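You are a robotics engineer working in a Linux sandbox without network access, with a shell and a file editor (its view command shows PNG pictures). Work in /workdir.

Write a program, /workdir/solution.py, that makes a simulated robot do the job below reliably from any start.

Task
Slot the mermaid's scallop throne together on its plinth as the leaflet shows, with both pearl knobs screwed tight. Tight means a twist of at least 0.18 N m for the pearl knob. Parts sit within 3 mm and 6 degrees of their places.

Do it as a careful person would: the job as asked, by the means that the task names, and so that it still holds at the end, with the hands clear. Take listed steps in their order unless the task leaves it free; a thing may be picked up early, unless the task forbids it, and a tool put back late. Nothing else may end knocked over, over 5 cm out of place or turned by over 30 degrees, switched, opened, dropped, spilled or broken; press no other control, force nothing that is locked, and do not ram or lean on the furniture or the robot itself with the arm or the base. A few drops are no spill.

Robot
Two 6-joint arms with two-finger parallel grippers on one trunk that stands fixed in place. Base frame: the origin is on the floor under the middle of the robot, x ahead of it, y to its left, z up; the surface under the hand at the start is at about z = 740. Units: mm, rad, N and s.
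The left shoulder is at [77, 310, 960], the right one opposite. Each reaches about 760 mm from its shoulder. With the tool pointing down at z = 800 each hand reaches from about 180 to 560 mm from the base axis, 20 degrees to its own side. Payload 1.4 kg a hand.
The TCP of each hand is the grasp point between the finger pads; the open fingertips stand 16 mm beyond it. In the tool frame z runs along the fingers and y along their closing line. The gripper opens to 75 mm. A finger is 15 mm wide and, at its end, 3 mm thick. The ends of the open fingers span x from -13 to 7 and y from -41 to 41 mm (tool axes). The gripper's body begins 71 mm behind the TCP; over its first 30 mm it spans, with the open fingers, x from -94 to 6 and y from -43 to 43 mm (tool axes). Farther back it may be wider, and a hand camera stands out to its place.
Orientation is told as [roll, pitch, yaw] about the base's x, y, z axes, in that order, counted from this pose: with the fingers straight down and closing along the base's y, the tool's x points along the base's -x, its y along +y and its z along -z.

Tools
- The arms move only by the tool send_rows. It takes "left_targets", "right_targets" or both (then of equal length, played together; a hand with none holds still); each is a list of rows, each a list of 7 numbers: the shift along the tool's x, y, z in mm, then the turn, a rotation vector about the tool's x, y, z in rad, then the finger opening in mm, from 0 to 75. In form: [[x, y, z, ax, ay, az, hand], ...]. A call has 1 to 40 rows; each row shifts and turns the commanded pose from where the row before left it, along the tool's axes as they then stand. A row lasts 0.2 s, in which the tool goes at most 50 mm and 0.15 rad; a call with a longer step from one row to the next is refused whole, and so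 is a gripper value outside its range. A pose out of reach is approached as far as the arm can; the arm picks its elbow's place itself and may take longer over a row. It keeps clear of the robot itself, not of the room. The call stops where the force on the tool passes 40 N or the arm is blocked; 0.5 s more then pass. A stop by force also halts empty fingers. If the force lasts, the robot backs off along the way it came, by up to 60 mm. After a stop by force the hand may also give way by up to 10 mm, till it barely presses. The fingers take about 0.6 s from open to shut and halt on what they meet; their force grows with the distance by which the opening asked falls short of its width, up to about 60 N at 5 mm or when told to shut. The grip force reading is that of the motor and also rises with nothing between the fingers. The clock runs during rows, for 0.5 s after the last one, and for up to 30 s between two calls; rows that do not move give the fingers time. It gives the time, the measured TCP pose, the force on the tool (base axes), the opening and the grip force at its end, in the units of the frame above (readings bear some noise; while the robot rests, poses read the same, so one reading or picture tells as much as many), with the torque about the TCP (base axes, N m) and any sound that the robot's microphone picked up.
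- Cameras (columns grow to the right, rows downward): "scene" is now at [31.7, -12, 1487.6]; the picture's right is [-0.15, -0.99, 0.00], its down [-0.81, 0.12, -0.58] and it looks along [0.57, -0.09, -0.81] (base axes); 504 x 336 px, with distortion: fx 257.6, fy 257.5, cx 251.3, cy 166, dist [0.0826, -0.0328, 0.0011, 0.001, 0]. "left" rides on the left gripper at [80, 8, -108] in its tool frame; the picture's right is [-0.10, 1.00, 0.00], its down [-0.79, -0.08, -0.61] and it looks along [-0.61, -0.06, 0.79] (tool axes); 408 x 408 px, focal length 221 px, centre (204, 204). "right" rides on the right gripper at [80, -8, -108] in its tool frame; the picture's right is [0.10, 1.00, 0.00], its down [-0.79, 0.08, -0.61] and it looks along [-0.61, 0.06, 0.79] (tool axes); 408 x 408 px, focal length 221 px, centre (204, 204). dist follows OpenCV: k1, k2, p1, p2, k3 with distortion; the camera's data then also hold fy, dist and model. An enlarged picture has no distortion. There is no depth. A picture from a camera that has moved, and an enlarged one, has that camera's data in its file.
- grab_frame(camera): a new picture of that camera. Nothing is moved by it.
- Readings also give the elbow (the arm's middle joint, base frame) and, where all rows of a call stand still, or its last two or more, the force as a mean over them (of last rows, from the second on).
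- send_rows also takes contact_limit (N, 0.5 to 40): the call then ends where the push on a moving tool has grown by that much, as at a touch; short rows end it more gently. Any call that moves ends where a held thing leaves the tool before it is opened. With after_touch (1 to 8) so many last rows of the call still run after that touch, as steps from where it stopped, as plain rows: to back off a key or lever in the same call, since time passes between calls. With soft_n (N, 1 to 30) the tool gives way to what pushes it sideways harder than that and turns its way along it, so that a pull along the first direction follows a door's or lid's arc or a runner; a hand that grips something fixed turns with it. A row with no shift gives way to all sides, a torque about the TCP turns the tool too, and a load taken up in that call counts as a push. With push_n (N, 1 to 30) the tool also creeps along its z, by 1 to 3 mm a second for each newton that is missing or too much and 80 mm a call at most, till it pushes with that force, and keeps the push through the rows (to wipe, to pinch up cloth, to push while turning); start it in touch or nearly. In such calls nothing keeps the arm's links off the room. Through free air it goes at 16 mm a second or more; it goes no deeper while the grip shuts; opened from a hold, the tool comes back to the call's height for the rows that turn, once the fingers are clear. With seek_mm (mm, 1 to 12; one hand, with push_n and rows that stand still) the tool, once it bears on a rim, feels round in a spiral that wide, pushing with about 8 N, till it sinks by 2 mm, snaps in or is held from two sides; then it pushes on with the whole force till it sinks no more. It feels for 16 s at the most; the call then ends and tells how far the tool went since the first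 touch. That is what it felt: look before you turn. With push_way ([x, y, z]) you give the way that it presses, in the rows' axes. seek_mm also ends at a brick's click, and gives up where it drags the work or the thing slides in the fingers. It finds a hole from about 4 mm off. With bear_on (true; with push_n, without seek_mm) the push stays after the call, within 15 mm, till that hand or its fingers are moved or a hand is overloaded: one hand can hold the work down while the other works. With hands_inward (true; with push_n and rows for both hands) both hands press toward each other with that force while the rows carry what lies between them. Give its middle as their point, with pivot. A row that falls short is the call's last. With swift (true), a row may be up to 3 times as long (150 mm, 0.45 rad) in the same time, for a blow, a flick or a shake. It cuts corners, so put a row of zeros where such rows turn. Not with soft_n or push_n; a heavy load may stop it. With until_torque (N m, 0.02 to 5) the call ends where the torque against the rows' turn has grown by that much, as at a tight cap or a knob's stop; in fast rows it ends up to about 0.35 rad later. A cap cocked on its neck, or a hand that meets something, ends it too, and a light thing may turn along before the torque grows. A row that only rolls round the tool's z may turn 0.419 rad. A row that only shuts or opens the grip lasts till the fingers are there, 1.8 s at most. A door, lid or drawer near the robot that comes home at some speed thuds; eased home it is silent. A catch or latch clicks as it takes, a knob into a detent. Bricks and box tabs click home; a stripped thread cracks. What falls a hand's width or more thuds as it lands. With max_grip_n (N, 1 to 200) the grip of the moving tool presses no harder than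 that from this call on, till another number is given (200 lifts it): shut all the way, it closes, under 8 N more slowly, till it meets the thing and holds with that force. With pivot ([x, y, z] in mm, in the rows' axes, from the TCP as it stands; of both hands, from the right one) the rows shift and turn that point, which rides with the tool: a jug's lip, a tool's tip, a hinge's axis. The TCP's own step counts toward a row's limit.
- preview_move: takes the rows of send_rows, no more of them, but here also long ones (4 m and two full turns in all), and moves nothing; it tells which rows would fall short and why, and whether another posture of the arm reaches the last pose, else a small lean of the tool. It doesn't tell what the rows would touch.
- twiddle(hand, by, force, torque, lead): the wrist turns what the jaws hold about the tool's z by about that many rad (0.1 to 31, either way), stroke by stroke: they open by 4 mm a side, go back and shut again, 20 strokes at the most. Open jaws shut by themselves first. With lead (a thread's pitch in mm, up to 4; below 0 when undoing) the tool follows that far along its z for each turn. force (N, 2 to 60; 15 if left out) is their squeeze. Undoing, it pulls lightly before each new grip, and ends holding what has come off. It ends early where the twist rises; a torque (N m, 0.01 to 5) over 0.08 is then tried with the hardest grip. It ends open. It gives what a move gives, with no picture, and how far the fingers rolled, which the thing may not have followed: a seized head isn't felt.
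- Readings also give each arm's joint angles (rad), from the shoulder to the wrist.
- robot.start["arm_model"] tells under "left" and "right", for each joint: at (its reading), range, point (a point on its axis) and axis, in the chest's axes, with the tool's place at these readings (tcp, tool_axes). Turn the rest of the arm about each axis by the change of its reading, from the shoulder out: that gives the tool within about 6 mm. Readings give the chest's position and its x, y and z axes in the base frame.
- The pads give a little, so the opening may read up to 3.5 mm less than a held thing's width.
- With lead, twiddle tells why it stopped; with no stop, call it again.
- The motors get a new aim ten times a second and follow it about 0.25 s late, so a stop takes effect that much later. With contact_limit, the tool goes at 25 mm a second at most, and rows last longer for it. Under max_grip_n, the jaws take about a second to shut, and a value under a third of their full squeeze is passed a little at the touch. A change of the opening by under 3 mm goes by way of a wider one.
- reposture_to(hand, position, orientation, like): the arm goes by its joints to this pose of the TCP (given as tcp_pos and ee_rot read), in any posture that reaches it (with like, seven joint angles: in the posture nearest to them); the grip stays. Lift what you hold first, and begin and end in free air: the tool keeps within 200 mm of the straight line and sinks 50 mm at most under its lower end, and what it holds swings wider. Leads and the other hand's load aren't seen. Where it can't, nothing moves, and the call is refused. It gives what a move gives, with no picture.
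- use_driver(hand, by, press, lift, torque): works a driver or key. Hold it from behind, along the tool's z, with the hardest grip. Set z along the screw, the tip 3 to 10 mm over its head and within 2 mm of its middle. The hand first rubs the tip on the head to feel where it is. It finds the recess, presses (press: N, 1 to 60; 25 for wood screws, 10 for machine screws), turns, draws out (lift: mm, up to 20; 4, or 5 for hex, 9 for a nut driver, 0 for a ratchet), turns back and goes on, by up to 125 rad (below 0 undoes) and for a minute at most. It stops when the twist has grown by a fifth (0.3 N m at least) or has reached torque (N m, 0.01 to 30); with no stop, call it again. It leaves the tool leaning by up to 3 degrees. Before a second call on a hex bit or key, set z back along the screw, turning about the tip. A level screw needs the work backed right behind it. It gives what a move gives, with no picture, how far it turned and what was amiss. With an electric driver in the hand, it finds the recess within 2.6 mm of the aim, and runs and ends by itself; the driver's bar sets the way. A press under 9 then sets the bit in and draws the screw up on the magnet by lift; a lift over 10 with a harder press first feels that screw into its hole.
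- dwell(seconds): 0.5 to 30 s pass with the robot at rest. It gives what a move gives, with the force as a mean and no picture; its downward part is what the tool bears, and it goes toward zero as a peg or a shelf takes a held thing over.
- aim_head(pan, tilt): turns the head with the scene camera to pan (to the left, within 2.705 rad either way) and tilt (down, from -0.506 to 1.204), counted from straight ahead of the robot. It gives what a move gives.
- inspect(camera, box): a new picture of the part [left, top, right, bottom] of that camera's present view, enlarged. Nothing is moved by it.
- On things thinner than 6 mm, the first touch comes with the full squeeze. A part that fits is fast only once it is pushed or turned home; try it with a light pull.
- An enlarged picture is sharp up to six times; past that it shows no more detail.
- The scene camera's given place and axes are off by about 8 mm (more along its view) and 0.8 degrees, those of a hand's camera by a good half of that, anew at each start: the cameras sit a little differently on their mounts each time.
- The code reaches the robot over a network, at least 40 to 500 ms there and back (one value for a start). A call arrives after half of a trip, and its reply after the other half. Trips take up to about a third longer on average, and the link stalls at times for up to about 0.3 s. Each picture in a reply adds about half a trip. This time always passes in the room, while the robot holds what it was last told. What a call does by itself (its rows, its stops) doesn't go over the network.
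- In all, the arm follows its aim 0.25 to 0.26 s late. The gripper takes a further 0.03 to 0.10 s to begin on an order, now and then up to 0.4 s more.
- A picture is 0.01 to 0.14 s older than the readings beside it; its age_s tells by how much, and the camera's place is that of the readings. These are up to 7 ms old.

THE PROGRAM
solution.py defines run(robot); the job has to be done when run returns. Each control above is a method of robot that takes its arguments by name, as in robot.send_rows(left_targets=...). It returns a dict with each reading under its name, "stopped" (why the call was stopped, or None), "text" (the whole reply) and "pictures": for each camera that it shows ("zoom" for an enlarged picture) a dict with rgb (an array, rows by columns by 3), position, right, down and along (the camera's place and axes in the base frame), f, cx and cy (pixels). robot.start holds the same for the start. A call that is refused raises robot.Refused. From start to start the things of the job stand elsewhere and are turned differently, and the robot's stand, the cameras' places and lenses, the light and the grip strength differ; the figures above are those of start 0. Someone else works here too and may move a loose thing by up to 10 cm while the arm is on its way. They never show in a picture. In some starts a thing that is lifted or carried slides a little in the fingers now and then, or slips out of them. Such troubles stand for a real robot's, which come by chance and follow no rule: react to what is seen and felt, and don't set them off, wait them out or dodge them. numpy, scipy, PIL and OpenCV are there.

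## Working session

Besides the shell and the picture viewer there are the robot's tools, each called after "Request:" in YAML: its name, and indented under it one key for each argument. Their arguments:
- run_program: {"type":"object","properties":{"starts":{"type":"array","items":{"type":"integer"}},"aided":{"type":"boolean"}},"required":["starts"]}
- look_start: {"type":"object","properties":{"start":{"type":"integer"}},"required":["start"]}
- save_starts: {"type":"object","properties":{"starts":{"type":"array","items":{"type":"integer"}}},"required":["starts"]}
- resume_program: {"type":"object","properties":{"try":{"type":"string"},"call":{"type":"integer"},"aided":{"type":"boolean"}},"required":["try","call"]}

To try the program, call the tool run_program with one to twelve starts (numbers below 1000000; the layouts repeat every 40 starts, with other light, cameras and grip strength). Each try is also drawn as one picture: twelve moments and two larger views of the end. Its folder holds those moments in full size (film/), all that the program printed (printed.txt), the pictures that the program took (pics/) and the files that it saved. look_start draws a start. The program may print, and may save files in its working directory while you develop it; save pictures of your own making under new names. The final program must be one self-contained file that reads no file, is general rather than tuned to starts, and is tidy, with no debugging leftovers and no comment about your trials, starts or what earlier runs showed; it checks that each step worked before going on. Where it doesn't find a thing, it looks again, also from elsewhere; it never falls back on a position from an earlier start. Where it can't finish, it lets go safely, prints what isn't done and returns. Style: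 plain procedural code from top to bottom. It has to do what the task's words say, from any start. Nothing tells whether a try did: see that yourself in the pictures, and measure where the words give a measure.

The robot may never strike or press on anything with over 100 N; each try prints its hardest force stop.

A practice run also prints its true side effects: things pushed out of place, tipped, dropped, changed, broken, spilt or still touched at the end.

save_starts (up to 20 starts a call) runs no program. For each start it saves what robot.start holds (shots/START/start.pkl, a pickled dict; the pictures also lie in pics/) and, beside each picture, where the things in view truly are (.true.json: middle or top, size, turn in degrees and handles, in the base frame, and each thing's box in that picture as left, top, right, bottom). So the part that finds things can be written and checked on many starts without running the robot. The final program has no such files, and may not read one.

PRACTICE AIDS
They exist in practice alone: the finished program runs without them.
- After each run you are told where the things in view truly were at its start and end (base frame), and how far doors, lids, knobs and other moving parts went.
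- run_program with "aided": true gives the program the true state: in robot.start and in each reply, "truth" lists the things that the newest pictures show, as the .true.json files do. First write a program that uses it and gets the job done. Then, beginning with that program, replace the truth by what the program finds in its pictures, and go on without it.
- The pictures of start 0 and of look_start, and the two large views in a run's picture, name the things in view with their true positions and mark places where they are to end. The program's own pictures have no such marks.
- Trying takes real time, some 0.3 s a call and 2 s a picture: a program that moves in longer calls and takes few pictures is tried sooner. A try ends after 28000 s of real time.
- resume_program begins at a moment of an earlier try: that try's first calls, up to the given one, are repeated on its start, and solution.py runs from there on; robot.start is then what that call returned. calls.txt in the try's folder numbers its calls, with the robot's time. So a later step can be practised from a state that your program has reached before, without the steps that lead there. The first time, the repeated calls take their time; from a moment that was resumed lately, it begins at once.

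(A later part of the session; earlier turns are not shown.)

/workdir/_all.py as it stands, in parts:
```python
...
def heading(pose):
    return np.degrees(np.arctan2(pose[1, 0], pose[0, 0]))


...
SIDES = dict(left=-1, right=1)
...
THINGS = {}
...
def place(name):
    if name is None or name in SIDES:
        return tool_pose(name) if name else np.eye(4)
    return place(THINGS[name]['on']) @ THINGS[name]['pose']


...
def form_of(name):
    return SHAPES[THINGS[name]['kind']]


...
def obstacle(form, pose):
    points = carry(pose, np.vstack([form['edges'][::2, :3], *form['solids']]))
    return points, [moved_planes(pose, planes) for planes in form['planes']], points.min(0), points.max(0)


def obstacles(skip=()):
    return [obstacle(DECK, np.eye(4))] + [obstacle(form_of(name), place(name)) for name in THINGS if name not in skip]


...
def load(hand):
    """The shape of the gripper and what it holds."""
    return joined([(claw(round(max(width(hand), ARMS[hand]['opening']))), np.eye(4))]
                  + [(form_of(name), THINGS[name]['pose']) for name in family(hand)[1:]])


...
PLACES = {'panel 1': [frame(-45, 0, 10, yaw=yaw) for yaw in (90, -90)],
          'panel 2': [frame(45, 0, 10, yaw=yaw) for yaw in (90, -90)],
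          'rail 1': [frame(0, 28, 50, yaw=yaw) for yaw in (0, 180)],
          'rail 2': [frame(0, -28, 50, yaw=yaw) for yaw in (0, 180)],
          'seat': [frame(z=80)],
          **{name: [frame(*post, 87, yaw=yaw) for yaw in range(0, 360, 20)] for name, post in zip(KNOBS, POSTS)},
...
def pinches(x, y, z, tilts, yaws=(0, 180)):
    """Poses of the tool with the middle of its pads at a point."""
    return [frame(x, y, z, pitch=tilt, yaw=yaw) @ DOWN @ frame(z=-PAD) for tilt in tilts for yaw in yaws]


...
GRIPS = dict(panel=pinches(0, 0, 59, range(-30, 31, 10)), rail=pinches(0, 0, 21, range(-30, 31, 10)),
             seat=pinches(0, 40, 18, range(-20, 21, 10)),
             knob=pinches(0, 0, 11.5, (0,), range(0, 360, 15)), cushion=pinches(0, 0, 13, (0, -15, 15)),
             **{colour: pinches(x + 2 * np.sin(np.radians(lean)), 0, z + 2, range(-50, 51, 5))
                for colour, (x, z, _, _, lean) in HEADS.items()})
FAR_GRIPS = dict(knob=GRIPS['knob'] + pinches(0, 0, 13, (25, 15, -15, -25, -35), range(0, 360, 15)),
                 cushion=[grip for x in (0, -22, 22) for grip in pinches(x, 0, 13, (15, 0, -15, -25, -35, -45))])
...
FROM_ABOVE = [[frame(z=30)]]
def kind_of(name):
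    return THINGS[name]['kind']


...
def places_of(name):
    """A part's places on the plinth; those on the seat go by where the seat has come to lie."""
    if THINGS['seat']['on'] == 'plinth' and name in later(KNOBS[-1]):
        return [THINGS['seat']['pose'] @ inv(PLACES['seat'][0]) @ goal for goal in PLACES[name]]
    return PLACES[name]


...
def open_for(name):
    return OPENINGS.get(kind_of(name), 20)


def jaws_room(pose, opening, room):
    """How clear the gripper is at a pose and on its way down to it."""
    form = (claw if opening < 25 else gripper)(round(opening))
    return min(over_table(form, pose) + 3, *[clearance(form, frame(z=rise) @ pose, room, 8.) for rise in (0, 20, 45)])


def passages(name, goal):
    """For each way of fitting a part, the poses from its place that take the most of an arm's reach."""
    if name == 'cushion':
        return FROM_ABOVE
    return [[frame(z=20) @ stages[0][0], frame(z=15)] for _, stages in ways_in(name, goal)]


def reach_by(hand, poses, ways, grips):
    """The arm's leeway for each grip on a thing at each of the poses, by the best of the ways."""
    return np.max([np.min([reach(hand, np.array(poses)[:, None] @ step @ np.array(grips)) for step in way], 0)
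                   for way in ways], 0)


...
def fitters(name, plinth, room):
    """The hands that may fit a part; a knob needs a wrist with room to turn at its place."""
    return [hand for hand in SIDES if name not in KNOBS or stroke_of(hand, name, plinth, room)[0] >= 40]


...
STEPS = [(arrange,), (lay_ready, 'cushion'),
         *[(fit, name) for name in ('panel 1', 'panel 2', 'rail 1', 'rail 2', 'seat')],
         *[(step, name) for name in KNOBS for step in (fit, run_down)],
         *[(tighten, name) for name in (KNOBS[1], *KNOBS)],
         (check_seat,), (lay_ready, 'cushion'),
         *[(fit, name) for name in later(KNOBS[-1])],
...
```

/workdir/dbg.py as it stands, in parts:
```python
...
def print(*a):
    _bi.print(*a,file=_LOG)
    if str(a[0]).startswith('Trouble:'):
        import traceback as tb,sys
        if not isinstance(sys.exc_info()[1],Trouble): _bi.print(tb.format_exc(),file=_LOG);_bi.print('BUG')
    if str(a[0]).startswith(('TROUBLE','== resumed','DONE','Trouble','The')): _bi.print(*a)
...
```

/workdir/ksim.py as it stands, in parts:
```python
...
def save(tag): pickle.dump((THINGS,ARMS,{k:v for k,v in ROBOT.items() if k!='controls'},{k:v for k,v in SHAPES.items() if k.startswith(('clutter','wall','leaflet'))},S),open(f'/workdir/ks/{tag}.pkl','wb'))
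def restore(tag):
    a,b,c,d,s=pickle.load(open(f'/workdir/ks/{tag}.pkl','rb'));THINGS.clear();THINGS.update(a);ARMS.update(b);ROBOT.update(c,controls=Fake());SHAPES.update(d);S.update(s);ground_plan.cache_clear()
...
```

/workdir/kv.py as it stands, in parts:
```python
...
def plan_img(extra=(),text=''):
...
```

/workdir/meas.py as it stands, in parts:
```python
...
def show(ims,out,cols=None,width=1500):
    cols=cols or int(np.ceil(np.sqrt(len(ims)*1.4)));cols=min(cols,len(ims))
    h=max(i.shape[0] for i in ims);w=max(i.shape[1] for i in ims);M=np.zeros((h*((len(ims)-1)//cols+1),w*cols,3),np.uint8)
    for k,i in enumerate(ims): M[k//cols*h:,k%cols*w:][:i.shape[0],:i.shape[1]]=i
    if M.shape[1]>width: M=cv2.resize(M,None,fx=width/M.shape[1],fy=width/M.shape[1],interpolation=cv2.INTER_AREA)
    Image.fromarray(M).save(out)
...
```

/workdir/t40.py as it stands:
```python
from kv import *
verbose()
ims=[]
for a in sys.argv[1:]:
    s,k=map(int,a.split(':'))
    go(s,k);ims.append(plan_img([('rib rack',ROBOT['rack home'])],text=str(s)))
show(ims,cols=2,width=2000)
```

```bash
cd /workdir; grep -c "^==" k3.txt; grep "^==" k3.txt | grep -v " OK "; grep -v "merit \|pushed" k3.txt | cut -c1-110 | grep -B1 "^  " | grep -v "^--" | head -130; cat src/g_motion.py
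```

```text
78
== 2124 FAILED at 7 fit ('knob 1',) plinth [361. -19.] -68 drags 2 sim 334 real 26
== 2131 FAILED at 7 fit ('knob 1',) plinth [401.  20.] -65 drags 4 sim 362 real 24
== 2135 FAILED at 4 fit ('rail 1',) plinth [290. -23.] -62 drags 1 sim 211 real 16
== 2145 FAILED at 6 fit ('seat',) plinth [386.  11.] -64 drags 2 sim 330 real 16
== 2155 FAILED at 7 fit ('knob 1',) plinth [282.   3.] -60 drags 1 sim 315 real 44
== 2158 FAILED at 23 fit ('cushion',) plinth [ 346. -182.] -79 drags 4 sim 960 real 31
== 2163 FAILED at 7 fit ('knob 1',) plinth [ 356. -122.] -89 drags 4 sim 355 real 25
== 2169 FAILED at 6 fit ('seat',) plinth [387.  -2.] -62 drags 2 sim 315 real 16
== 2173 FAILED at 4 fit ('rail 1',) plinth [342.  -2.] -77 drags 1 sim 181 real 16
== 3030 OK plinth [ 319. -103.] -85 drags 5 sim 1012 real 36
     [5] near right limb -2.7 ['wall']
     [5] near right limb 0.2 ['wall']
== 4030 OK plinth [ 335. -129.] -76 drags 4 sim 1029 real 23
     [5] near right limb -0.1 ['wall']
== 2106 OK plinth [ 338. -191.] -75 drags 5 sim 1030 real 31
     [5] near right limb -0.2 ['wall']
== 2118 OK plinth [392. -38.] -89 drags 6 sim 1104 real 22
     [6] seat laid right [ 440. -423.] -115
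== 2119 OK plinth [391. -86.] -75 drags 8 sim 1133 real 29
     [18] Trouble: no hand can fit the orange 1 
== 2122 OK plinth [397.  -5.] -77 drags 8 sim 1205 real 167
     [0] near right hand -14.1 ['wall']
     [0] near right hand -10.1 ['wall']
     [0] near right hand -8.6 ['wall']
     [2] near right hand -6.2 ['wall']
     [7] near right hand -10.2 ['wall']
     [9] near right hand -5.4 ['wall']
     [12] near right hand -10.2 ['wall']
     [13] near right hand -8.6 ['wall']
     [14] near right hand -10.2 ['wall']
     [15] near right hand -9.1 ['wall']
     [16] near right hand -10.2 ['wall']
     [23] near right hand -9.1 ['wall']
     [25] near right hand -10.2 ['wall']
== 2124 FAILED at 7 fit ('knob 1',) plinth [361. -19.] -68 drags 2 sim 334 real 26
     [7] Trouble: no hand can fit the knob 1 
== 2125 OK plinth [303.  29.] -101 drags 4 sim 1112 real 37
     [6] seat laid right [ 290. -375.] -122
== 2131 FAILED at 7 fit ('knob 1',) plinth [401.  20.] -65 drags 4 sim 362 real 24
     [7] Trouble: no hand can fit the knob 1 
== 2135 FAILED at 4 fit ('rail 1',) plinth [290. -23.] -62 drags 1 sim 211 real 16
     [4] Trouble: no hand can fit the rail 1 
== 2137 OK plinth [ 383. -114.] -93 drags 8 sim 1111 real 38
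     [22] overlap rib rack cushion -18
== 2139 OK plinth [378.  -9.] -70 drags 5 sim 1034 real 28
     [0] near right hand -2.4 ['wall']
== 2145 FAILED at 6 fit ('seat',) plinth [386.  11.] -64 drags 2 sim 330 real 16
     [6] Trouble: no hand can fit the seat 
== 2153 OK plinth [385. -25.] -70 drags 4 sim 1056 real 35
     [1] near right hand 0.5 ['yellow 1']
== 2155 FAILED at 7 fit ('knob 1',) plinth [282.   3.] -60 drags 1 sim 315 real 44
     [7] Trouble: no hand can fit the knob 1 
== 2158 FAILED at 23 fit ('cushion',) plinth [ 346. -182.] -79 drags 4 sim 960 real 31
     [0] overlap plinth cushion -61
     [23] Trouble: no hand can fit the cushion 
== 2163 FAILED at 7 fit ('knob 1',) plinth [ 356. -122.] -89 drags 4 sim 355 real 25
     [7] Trouble: no hand can fit the knob 1 
== 2169 FAILED at 6 fit ('seat',) plinth [387.  -2.] -62 drags 2 sim 315 real 16
     [6] Trouble: no hand can fit the seat 
== 2173 FAILED at 4 fit ('rail 1',) plinth [342.  -2.] -77 drags 1 sim 181 real 16
     [0] near left hand -8.0 ['yellow 2']
     [4] Trouble: no hand can fit the rail 1 


# ---------------------------------------------------------------- moving the arms
# An arm's aim is the pose, as read, that it was last told to take.

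UP = np.array([0, 0, 1.])


def act(control, **arguments):
    ROBOT['reply'] = getattr(ROBOT['controls'], control)(**arguments)
    return ROBOT['reply']


def line(a, b, stride, least=1):
    """Poses from a to b, at most stride mm apart."""
    step = between(a, b)
    count = max(least, int(max(np.linalg.norm(step[:3]) / stride, np.linalg.norm(step[3:]) / .1)) + 1)
    return [nudged(a, step * (k + 1) / count) for k in range(count)]


def play(hand, aims, **options):
    """Leads an arm's aim through these poses, one a row; tells whether it ran to the end."""
    arm = ARMS[hand]
    rows = [[*to_step(inv(a) @ b).tolist(), float(arm['opening'])] for a, b in zip([arm['aim']] + aims, aims)]
    for first in range(0, len(rows), 40):
        reply = act('send_rows', **{hand + '_targets': rows[first:first + 40]}, **options)
        if reply['stopped'] or 'out of reach' in reply['text']:
            arm['aim'] = read_pose(hand)
            return False
    arm['aim'] = aims[-1]
    return True


def grip(hand, opening, force=200):
    ARMS[hand]['opening'] = opening
    play(hand, [ARMS[hand]['aim']] * 2, max_grip_n=force)


def lag(hand):
    """The step from the tool to its aim, which in free air is the joints' sag and friction."""
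    return between(read_pose(hand), ARMS[hand]['aim'])


def glide(hand, pose, stride=15.):
    """Moves the tool straight to a true pose, with the lag that it has."""
    return play(hand, line(ARMS[hand]['aim'], nudged(as_read(hand, pose), lag(hand)), stride))


def shift(hand, step, stride=15.):
    """Moves the aim by a step in the base's axes."""
    aim = ARMS[hand]['aim']
    return play(hand, line(aim, nudged(aim, np.r_[step, np.zeros(6 - len(step))]), stride))


def lift(hand, height, stride=6., slants=(0,)):
    """Raises the tool as far as the arm reaches, by that one of the slants along the jaws that gets it highest."""
    aim, count, ways = ARMS[hand]['aim'], int(height / stride) + 1, []
    for slant in slants:
        step = height / count * (UP + slant * np.cross(aim[:3, 1], UP))
        way = [frame(*step * (k + 1)) @ aim for k in range(count)]
        ways.append(way[:max(1, np.append(leeway(hand, np.array(way)) > 2, False).argmin())])
    play(hand, max(ways, key=len))


def settle(hand, pose, within=1.5, tries=3):
    """Makes up for the joints' sag and friction till the tool rests at a true pose."""
    for _ in range(tries):
        miss = between(tool_pose(hand), pose)
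        if np.linalg.norm(miss * (1, 1, .6, 50, 50, 50)) < within:
            break
        shift(hand, .8 * miss)


def relax(hand):
    """Takes the load off the joints."""
    play(hand, line(ARMS[hand]['aim'], read_pose(hand), 15))


def pressing(hand, aim, force, point):
    """The aim that makes the soft joints press with this force (N) at a point, while the tool stays where it is."""
    joints = solve(hand, aim)[0]
    wrench = np.r_[force, np.cross(point - aim[:3, 3], force)] / 1000
    return links(hand, joints + jacobian(hand, joints).T @ wrench / STIFFNESS)[-1]


def swing(hand, start, end, up, inward):
    """Poses by the joints from start to end; on the way the shoulder turns up and inward by so many rad."""
    a, b = solve(hand, np.array([start, end]))[0]
    count = 3
    while True:
        times = np.linspace(0, 1, count + 1)
        eased = times - .8 * np.sin(2 * np.pi * times) / (2 * np.pi)
        direct = a + np.outer(eased, b - a)
        joints = direct + np.outer(np.sin(np.pi * times), (inward, -up, -.3 * up, .7 * up, 0, 0))
        joints = joints.clip(np.minimum(direct, LOWEST + .15), np.maximum(direct, HIGHEST - .15))
        poses = [start] + [links(hand, angles)[-1] for angles in joints[1:-1]] + [end]
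        longest = (np.max([gap(*pair) for pair in zip(poses, poses[1:])], 0) / (48, 8.3)).max()
        if longest < 1:
            return poses[1:]
        count = int(count * longest) + 1


def outward(hand, point):
    ray = (point - shoulder(hand)) * (1, 1, 0)
    return ray / np.linalg.norm(ray)


def load(hand):
    """The shape of the gripper and what it holds."""
    return joined([(claw(round(max(width(hand), ARMS[hand]['opening']))), np.eye(4))]
                  + [(form_of(name), THINGS[name]['pose']) for name in family(hand)[1:]])


def route(hand, *ends):
    """The shortest clear way between two aims: the room that it lacks (mm, as a negative number), and its aims."""
    form, room = load(hand), obstacles(family(hand))

    def room_at(aim):
        true = nudged(aim, arm_error(hand, aim))
        return min(clearance(form, true, room), over_table(form, true))

    exits = []
    for end in ends:
        least, across = min(room_at(end) - 2, 12), np.cross(outward(hand, end[:3, 3]), UP)
        ways = [(0, [], end)]
        for height in (40, 80, 120):
            for lean in (0, .15, .3):
                top = nudged(end, np.r_[height * UP, lean * across])
                way = line(end, top, 20)
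                if leeway(hand, np.array(way)).min() > 5 and min(map(room_at, way)) > least:
                    ways.append((height, way, top))
                    break
        exits.append(ways)
    best = None
    choices = sorted(product(*exits, (0, .15, .3, .5), (0, .2, .4)),
                     key=lambda choice: choice[0][0] + choice[1][0] + 400 * choice[2] + 700 * choice[3])
    for (_, way_out, start), (_, way_in, end), *arc in choices:
        middle, spare = swing(hand, start, end, *arc), 0.
        floors = [(aim, room_at(aim) - 2) for aim in (start, end)]
        for aim in middle[:-1]:
            spare = min(spare, room_at(aim) - min(30, *[floor + .25 * gap(aim, near)[0] for near, floor in floors]))
            if best and spare <= best[0]:
                break
        else:
            best = spare, way_out + middle + way_in[-2::-1] + [ends[1]] * bool(way_in)
            if spare == 0:
                break
    return best


def parking(hand):
    """A pose out of the way and out of the head camera's sight."""
    return pointing((260, -390 * SIDES[hand], 1130), 0, 35)


def clear_way(hand, pose):
    """The aims that lead to a true pose, if need be by way of the parking pose."""
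    start, end, aside = ARMS[hand]['aim'], as_read(hand, pose), as_read(hand, parking(hand))
    spare, aims = route(hand, start, end)
    if spare < -12 and min(gap(aside, start)[0], gap(aside, end)[0]) > 60:
        (first, way_out), (second, way_back) = route(hand, start, aside), route(hand, aside, end)
        if min(first, second) > spare + 3:
            spare, aims = min(first, second), way_out + way_back
    if spare < -22 or leeway(hand, end) < 0:
        raise Trouble(f'the {hand} arm has no clear way')
    return aims


def travel(hand, pose):
    """Takes the tool to a true pose; where a joint comes to its end, it finds a new way from there."""
    for _ in range(3):
        if np.any(np.array(gap(read_pose(hand), ARMS[hand]['aim'])) > (12, 3)):
            ARMS[hand]['aim'] = read_pose(hand)
        if play(hand, clear_way(hand, pose)):
            return
        if ROBOT['reply']['stopped']:
            break
    raise Trouble(f'the {hand} arm was stopped on its way')


def travel_over(hand, pose, rise):
    """Takes the tool to rise mm over a true pose, or a little lower and nearer where the arm doesn't reach that."""
    poses = [frame(*(rise - lower) * UP - nearer * outward(hand, pose[:3, 3])) @ pose
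             for nearer in (0, 10, 20, 35) for lower in (0, 5, 10, 15)]
    travel(hand, poses[reach(hand, poses).clip(None, 5).argmax()])


def park(hand):
    if gap(tool_pose(hand), parking(hand))[0] > 60:
        travel(hand, parking(hand))


def other(hand):
    return 'left' if hand == 'right' else 'right'
```

View /workdir/runs/046_start38/film.png

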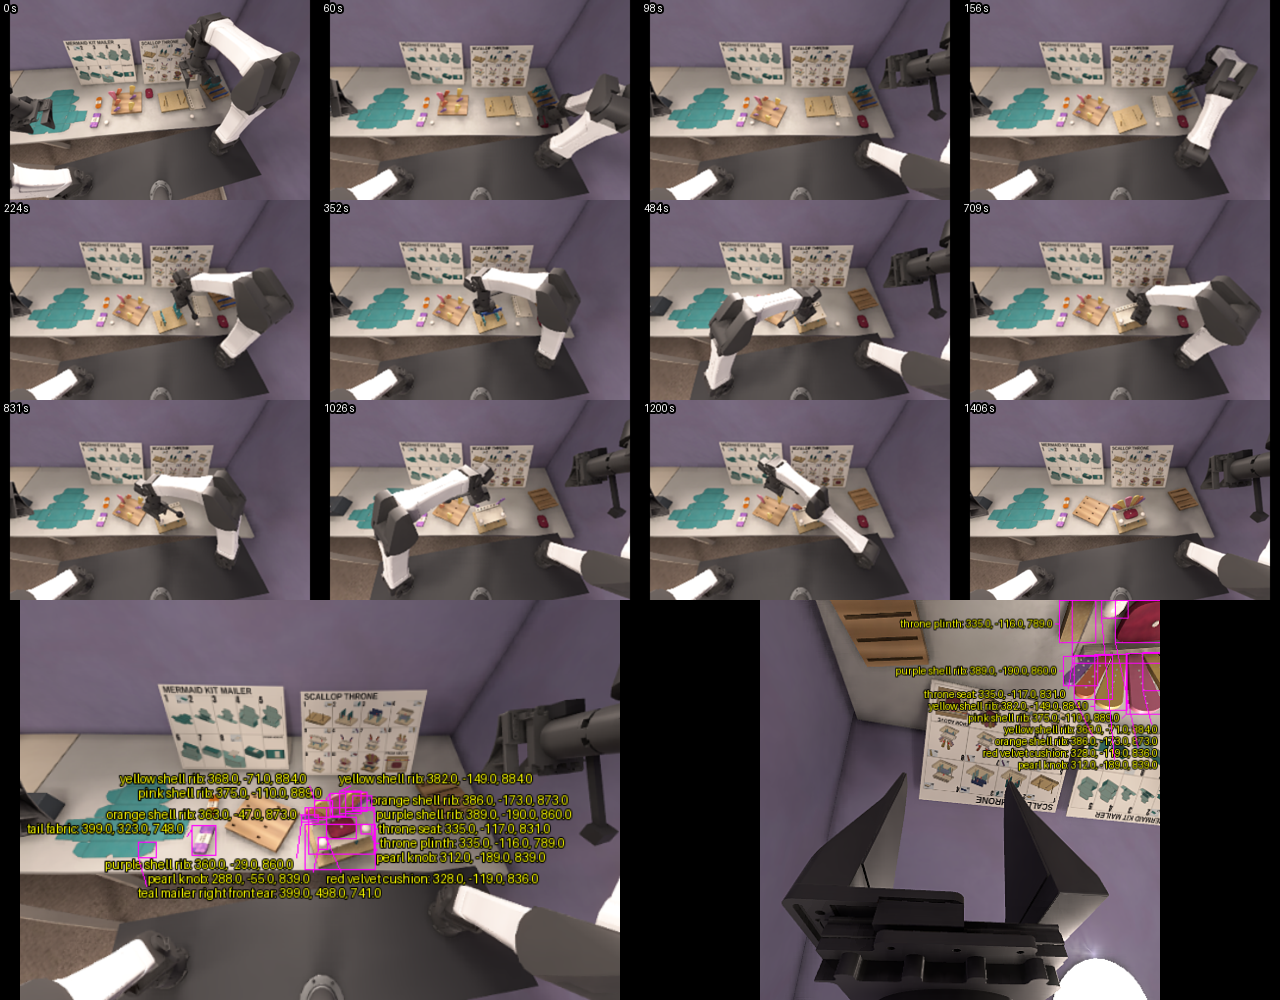

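```bash
cd /workdir; awk '{k[NR]=$4; l[NR]=$0} END{for(i=3;i<=NR;i++) if(k[i]=="inspect"&&k[i-1]=="inspect"&&k[i-2]=="inspect"){for(j=i-9;j<=i+1;j++) print l[j]; print "--"}}' runs/046_start38/calls.txt | head -60; awk 'NF>4' runs/046_start38/calls.txt | head -5
cat > t51.py <<'E'
from kv import *
ims=[]
for a in sys.argv[1:]:
    restore(a);ims.append(plan_img(text=a));name=dev.STEPS[int(a.split('_')[1])][1];pl=place('plinth')
    print('==',a,name,place(name)[:2,3].round(),round(heading(place(name))),fitters(name,pl,obstacles([name])))
    grips=GRIPS[kind_of(name)]
    for hand in SIDES:
        near=reach_by(hand,[place(name)],FROM_ABOVE,grips)[0]
        far=np.max([reach_by(hand,[pl@g],passages(name,g),grips)[0] for g in places_of(name)],0)
        if near.max()>0: print(' ',hand,'near',near.round().astype(int),'\n        far',far.round().astype(int))
    for o in THINGS:
      if o!=name:
        r=[round(jaws_room(place(name)@g,open_for(name),[obstacle(form_of(o),place(o))])) for g in grips]
        if min(r)<2: print('  room',o,r)
show(ims,cols=3,width=1800)
E
python3 t51.py 2124_7 2131_7 2135_4 2145_6 2155_7 2158_23 2163_7 2169_6 2173_4 2>&1 | cut -c1-200 | head -90
```

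```text
1 2.4 s send_rows
2 4.7 s send_rows
3 6.1 s aim_head
4 6.3 s grab_frame
5 6.7 s inspect
6 7.1 s inspect
7 7.5 s inspect
8 13.8 s send_rows
--
212 390.9 s send_rows
213 394.0 s send_rows
214 394.9 s send_rows
215 395.9 s send_rows
216 397.2 s send_rows
217 399.7 s send_rows
218 402.6 s send_rows
219 402.9 s inspect
220 403.2 s inspect
221 403.6 s inspect
222 408.7 s send_rows
--
== 2124_7 knob 1 [657. 117.] 0 ['left', 'right']
  room leaflet 3 [6, 6, 6, 6, 6, 6, -5, -12, -11, -4, 6, 6, 6, 6, 6, 6, -6, -16, -12, -11, -13, -19, -4, 6]
  room leaflet 4 [-18, -17, -20, -21, -7, 6, 6, 6, 6, 6, 6, -5, -11, -10, -7, 6, 6, 5, 6, 6, 6, -1, -10, -25]
== 2131_7 knob 1 [672. 149.] 0 ['left', 'right']
  room leaflet 3 [-16, -16, -20, -21, -7, 6, 6, 6, 6, 6, 6, -1, -10, -11, -8, 6, 6, 6, 6, 6, 6, 2, -9, -25]
  room leaflet 4 [-4, 2, 5, 4, 6, 6, 6, -3, -20, -19, -21, 3, 6, 6, 5, 4, 1, -6, -18, -30, -22, -22, -27, -21]
== 2135_4 rail 1 [ 199. -345.] -98 ['left', 'right']
  right near [28 -8 25 21 25 26 29 25 36 27 46 33 57 42] 
        far [95 95 96 97 86 87 74 75 60 61 45 46 45 44]
  room wall [8, -20, 8, -6, 8, 8, 8, 8, 8, 8, -30, 8, -64, 8]
== 2145_6 seat [ 437. -245.] 10 ['left', 'right']
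  right near [ 115 -113  113 -111   83 -109   51 -107   18 -106] 
        far [  4  41  19  29  28  15  35 -13  41 -20]
  room cushion [0, 1, 0, 1, 0, 1, 0, 0, -1, 0]
== 2155_7 knob 1 [240. 280.] 30 ['left', 'right']
  left near [  56   54   50   45   41   36   14  -20  -57  -96 -113  -73  -35    0   33   38   43   48   52   55   58   59   59   58] 
        far [76 76 76 77 77 77 78 77 77 76 77 76 75 75 75 77 77 76 77 77 78 77 77 77]
  room yellow 2 [6, 6, 6, 6, 6, 6, 5, -2, -2, 5, 6, 6, 6, 6, 6, 6, 6, 5, -5, -3, 1, -2, -2, 6]
== 2158_23 cushion [ 321. -119.] -155 ['left', 'right']
  left near [38 22 27 35 43  5] 
        far [-75 -76 -29 -29 -73 -74]
  right near [ -97  100 -103   96  -92   60] 
        far [72 71 79 77 63 62]
  room plinth [-11, -8, -10, -11, -9, -9]
  room seat [-8, -17, -3, -11, -12, -19]
  room rail 1 [8, -9, 0, -8, 6, -9]
  room rail 2 [-7, 7, -10, -2, -8, 6]
  room panel 1 [6, 0, 2, 1, -1, -5]
  room orange 2 [-11, -34, -11, -19, -15, -22]
  room pink 1 [8, 2, 6, 0, 6, 2]
  room yellow 2 [1, -25, -4, -18, -9, -16]
  room purple 2 [-9, -27, -11, -20, -14, -20]
  room knob 1 [-20, 1, -18, -19, -18, 6]
== 2163_7 knob 1 [658. -25.] 0 ['left', 'right']
  room leaflet 3 [-16, -16, -20, -21, -7, 6, 6, 6, 6, 6, 6, -1, -10, -11, -8, 6, 6, 6, 6, 6, 6, 2, -9, -25]
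  room leaflet 4 [-4, 2, 5, 4, 6, 6, 6, -3, -20, -19, -21, 3, 6, 6, 5, 4, 1, -6, -18, -30, -22, -22, -27, -21]
== 2169_6 seat [ 416. -287.] 3 ['left', 'right']
  right near [ 106 -121  117 -120   87 -120   57 -119   26 -119] 
        far [20 41 31 35 38 27 43 18 46  4]
  room cushion [1, 2, 1, 1, 0, 1, -1, 1, -2, 1]
== 2173_4 rail 1 [ 221. -346.] -85 ['left', 'right']
  right near [ 30 -27  32  -5  38  17  46  32  56  30  67  31  80  35] 
        far [103 102  89  88  74  73  57  56  38  37  21  20  26  26]
  room wall [8, -7, 8, 8, 8, 8, 8, 8, 8, 8, -19, 8, -52, 8]
```

View /workdir/v/a.png

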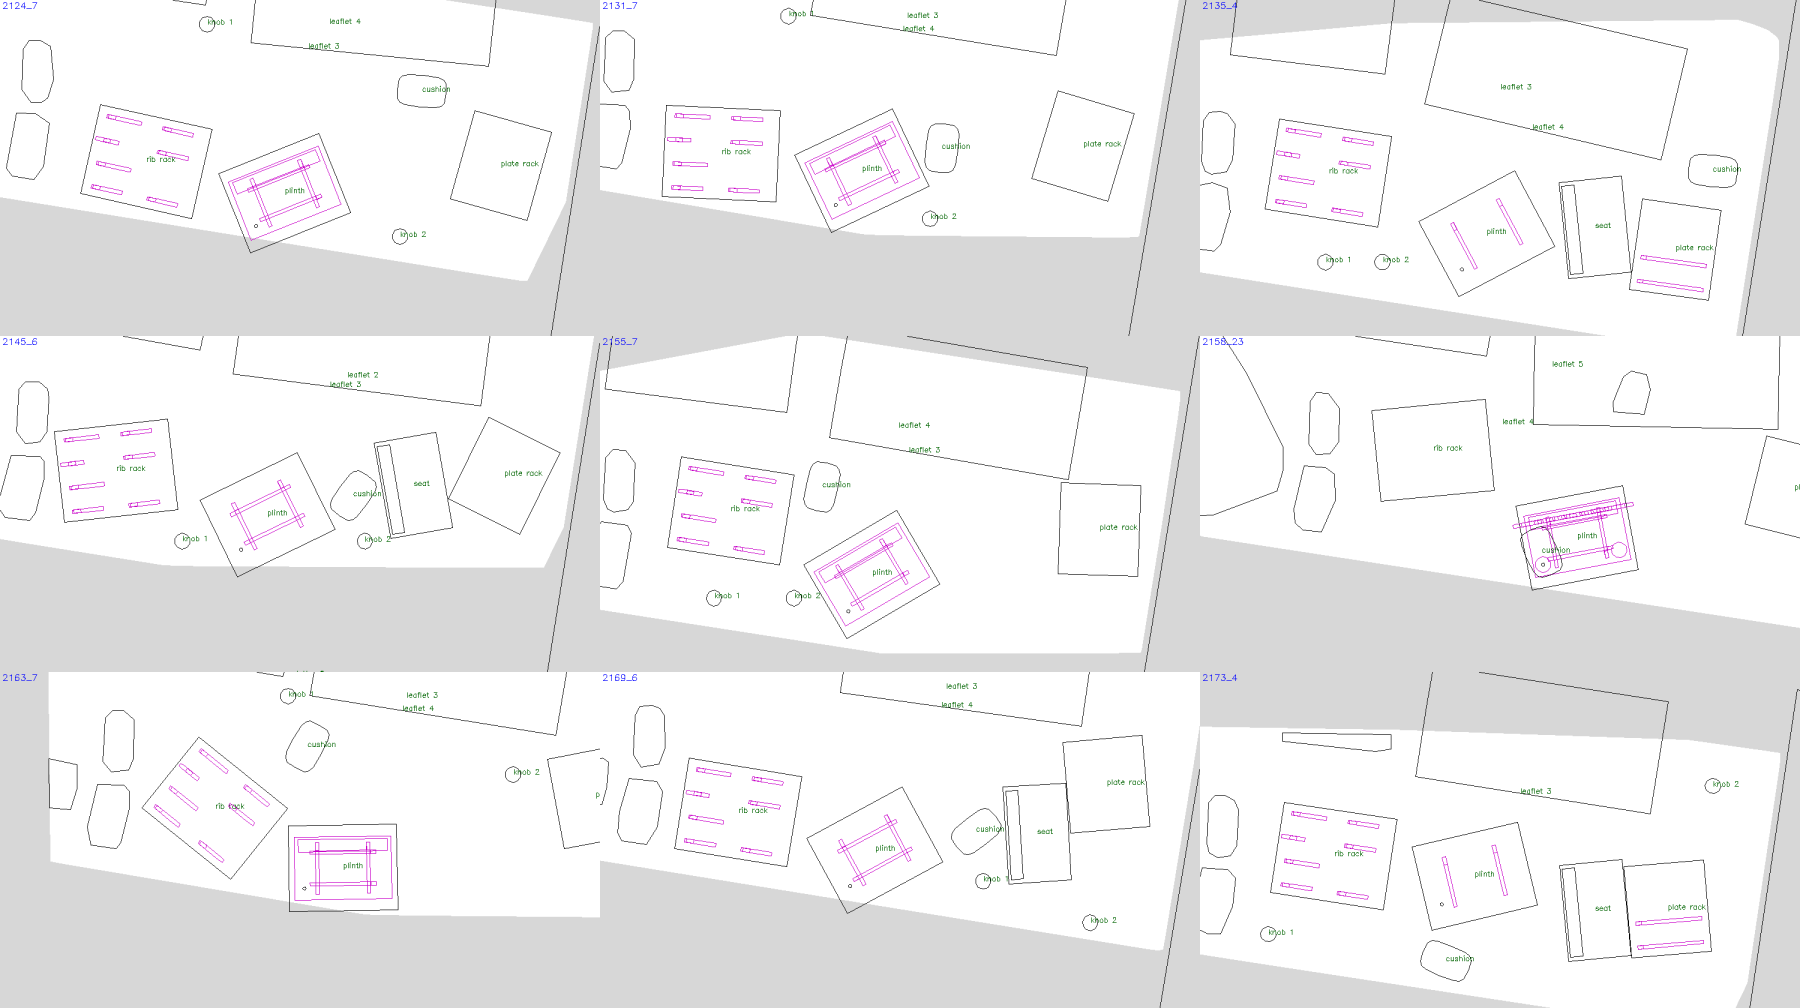

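```bash
cd /workdir; sed -n 196,232p runs/046_start38/calls.txt | tr '\n' ';'; echo; python3 - <<'E'
import glob,json
from PIL import Image
c=[l.split() for l in open('runs/046_start38/calls.txt')]
ins=[int(l[0]) for l in c if l[3]=='inspect']
zs=sorted(glob.glob('runs/046_start38/pics/*_zoom.png'))
print(len(ins),len(zs))
sel=[(i,z) for i,z in zip(ins,zs) if 196<=i<=226][-8:]
M=Image.new('RGB',(2016,816))
for k,(i,z) in enumerate(sel): M.paste(Image.open(z),(k%4*504,k//4*408));print(i,z,json.load(open(z[:-3]+'json'))['position'])
M.save('v/b.png')
E
grep -A6 "== 2145\|== 2169\|== 2158\|== 2155" k3.txt | cut -c1-100 | grep -v " OK "
cat > t52.py <<'E'
from kv import *
for a in ('2124_7','2131_7','2163_7'):
    restore(a);n='knob 1';now=obstacles([n])
    for t in (-25,-35,-45,-55,35,45):
        g=np.array(pinches(0,0,13,(t,),range(0,360,15)))
        ok=np.array([jaws_room(place(n)@x,48,now)>1 for x in g])
        print(a,t,[(h,int(reach_by(h,[place(n)],FROM_ABOVE,g)[0].max()),int(np.where(ok,reach_by(h,[place(n)],FROM_ABOVE,g)[0],-999).max())) for h in SIDES])
restore('2155_7');n='knob 1';now=obstacles([n]);g=GRIPS['knob']
print([round(jaws_room(place(n)@x,48,now)) for x in g]);print([round(jaws_room(place('plinth')@PLACES[n][0]@x,33,now)) for x in g]);print([round(jaws_room(place('plinth')@PLACES[n][0]@x,33,now[:1])) for x in g])
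for h in SIDES: print(reach_by(h,[place('plinth')@PLACES[n][0]],passages(n,PLACES[n][0]),g)[0].round())
restore('2158_0');n='cushion';now=obstacles([n]);g=np.array(FAR_GRIPS[n]);print(place(n)[:2,3],heading(place(n)))
print([round(jaws_room(place(n)@x,75,now)) for x in g])
for h in SIDES: print(reach_by(h,[place(n)],FROM_ABOVE,g)[0].round())
E
python3 t52.py 2>&1 | cut -c1-220; LAST=1 python3 t40.py 2158:0
```

```text
196 367.8 s send_rows;197 371.2 s send_rows;198 371.4 s inspect;199 371.8 s inspect;200 373.3 s send_rows;201 374.4 s send_rows;202 376.8 s send_rows;203 377.0 s inspect;204 377.4 s inspect;205 383.1 s send_rows;206 383.4 s inspect;207 383.8 s inspect;208 385.1 s send_rows;209 386.1 s send_rows;210 387.4 s send_rows;211 388.7 s send_rows;212 390.9 s send_rows;213 394.0 s send_rows;214 394.9 s send_rows;215 395.9 s send_rows;216 397.2 s send_rows;217 399.7 s send_rows;218 402.6 s send_rows;219 402.9 s inspect;220 403.2 s inspect;221 403.6 s inspect;222 408.7 s send_rows;223 408.9 s inspect;224 409.3 s inspect;225 410.6 s send_rows;226 411.6 s send_rows;227 412.9 s send_rows;228 414.3 s send_rows;229 416.4 s send_rows;230 420.8 s send_rows;231 421.0 s inspect;232 421.5 s inspect;
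179 179
204 runs/046_start38/pics/240_zoom.png [324.5, -191.9, 967.1]
206 runs/046_start38/pics/242_zoom.png [28.5, -11.4, 1484.0]
207 runs/046_start38/pics/243_zoom.png [335.3, -321.6, 921.5]
219 runs/046_start38/pics/256_zoom.png [28.5, -11.3, 1484.0]
220 runs/046_start38/pics/257_zoom.png [28.5, -11.3, 1484.0]
221 runs/046_start38/pics/258_zoom.png [28.5, -11.3, 1484.0]
223 runs/046_start38/pics/260_zoom.png [28.5, -11.3, 1484.0]
224 runs/046_start38/pics/261_zoom.png [346.4, -295.6, 924.2]
== 2145 FAILED at 6 fit ('seat',) plinth [386.  11.] -64 drags 2 sim 330 real 16
     [6] Trouble: no hand can fit the seat 
     [0] Trouble: (pushed knob 2 to [295. 171.]) 
     [6] merit seat 35 right 10
     [0] Trouble: (pushed knob 2 to [347. 108.]) 
--
== 2155 FAILED at 7 fit ('knob 1',) plinth [282.   3.] -60 drags 1 sim 315 real 44
     [6] merit seat 32 right 20
     [7] Trouble: (pushed knob 1 to [277. 198.]) 
     [7] Trouble: no hand can fit the knob 1 
     [0] Trouble: (pushed cushion to [511.  67.]) 
     [6] merit seat 20 right 10
--
== 2158 FAILED at 23 fit ('cushion',) plinth [ 346. -182.] -79 drags 4 sim 960 real 31
     [0] overlap plinth cushion -61
     [6] merit seat 36 right 0
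     [23] Trouble: no hand can fit the cushion 
     [6] merit seat 26 right 10
     [9] Trouble: (pushed knob 2 to [ 345. -322.]) 
--
== 2169 FAILED at 6 fit ('seat',) plinth [387.  -2.] -62 drags 2 sim 315 real 16
     [1] Trouble: (pushed cushion to [569. 104.]) 
     [6] Trouble: no hand can fit the seat 
     [0] Trouble: (pushed knob 2 to [333. -10.]) 
     [0] Trouble: (pushed knob 2 to [293.  -9.]) 
     [6] merit seat 35 right 0
2124_7 -25 [('left', -36, -36), ('right', -140, -140)]
2124_7 -35 [('left', 6, 6), ('right', -98, -98)]
2124_7 -45 [('left', 47, 47), ('right', -58, -58)]
2124_7 -55 [('left', 82, -999), ('right', -22, -999)]
2124_7 35 [('left', -24, -24), ('right', -59, -59)]
2124_7 45 [('left', -14, -999), ('right', -48, -999)]
2131_7 -25 [('left', -40, -40), ('right', -161, -161)]
2131_7 -35 [('left', 1, 1), ('right', -119, -119)]
2131_7 -45 [('left', 40, 40), ('right', -80, -80)]
2131_7 -55 [('left', 75, -999), ('right', -45, -999)]
2131_7 35 [('left', -21, -21), ('right', -78, -78)]
2131_7 45 [('left', -17, -999), ('right', -60, -999)]
2163_7 -25 [('left', -90, -90), ('right', -60, -60)]
2163_7 -35 [('left', -47, -47), ('right', -17, -17)]
2163_7 -45 [('left', -7, -24), ('right', 21, 21)]
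2163_7 -55 [('left', 26, -999), ('right', 56, -999)]
2163_7 35 [('left', -35, -37), ('right', -26, -76)]
2163_7 45 [('left', -31, -999), ('right', -11, -999)]
[0, 0, 0, 6, 6, -7, -25, -30, -30, -30, -30, -31, -31, -31, -25, -7, 6, 5, -5, -3, 0, -2, -2, 0]
[4, 4, 4, 4, 4, 4, 4, 4, 4, 4, 4, 4, 4, 3, 4, 4, 4, 4, 4, 4, 4, 4, 4, 4]
[8, 8, 8, 8, 8, 8, 8, 8, 8, 8, 8, 8, 5, 3, 4, 6, 8, 5, 4, 4, 5, 8, 8, 8]
[  73.   73.   74.   75.   76.   77.   78.   49.   19.  -14.  -47.  -82. -117.  -96.  -62.  -28.    5.   36.   67.   77.   76.   75.   74.   74.]
[  -4.   28.   58.   57.   55.   53.   51.   49.   49.   49.   50.   51.   53.   56.   58.   42.   20.  -12.  -45.  -78. -112. -103.  -69.  -36.]
[ 320.91 -119.01] -155.41054357634061
[6, 6, 8, 8, 6, 6, 6, -3, 5, -14, 5, -21, 6, 6, 6, 7, 6, 6, 6, 6, 5, 5, -2, -1, -4, 6, 8, 8, 6, -2, 6, -18, 5, -28, 5, -29]
[ 48.  12.  45.  29.  34.  42.  24.  47.  10.  49. -25.  48.  50.   5.  41.  24.  29.  39.  18.  47.  -5.  51. -28.  52.  46.  19.  45.  34.  38.  43.  29.  46.  17.  46.  -9.  43.]
[ -92.   59.  -96.  100. -101.   98. -105.   76. -109.   55. -112.   36.  -94.   51.  -98.   94. -103.  110. -106.   87. -109.   65. -113.   46.  -89.   66.  -94.  105. -100.   87. -104.   66. -108.
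   45. -111.   26.]
PLAN [ 350. -180.] -80.0 [405.4  67.7] -122.56474841139338
SET left knob 1 [300. -40.] 90
DRAG rib rack [495.4  67.7] -99 to [399.8  67.7] -127 got [395.21  66.73] -128
DRAG rib rack [395.21  66.73] -128 to [409.98  68.67] -121 got [410.58  67.64] -121
DRAG plinth [ 452.32 -242.19] -87 to [ 350. -180.] -80 got [ 346.   -182.09] -79
== 2158 RACK [85. 23.] plinth [ 346. -182.] -79 drags 3 sim 102 real 12
     [0] overlap plinth cushion -61
```

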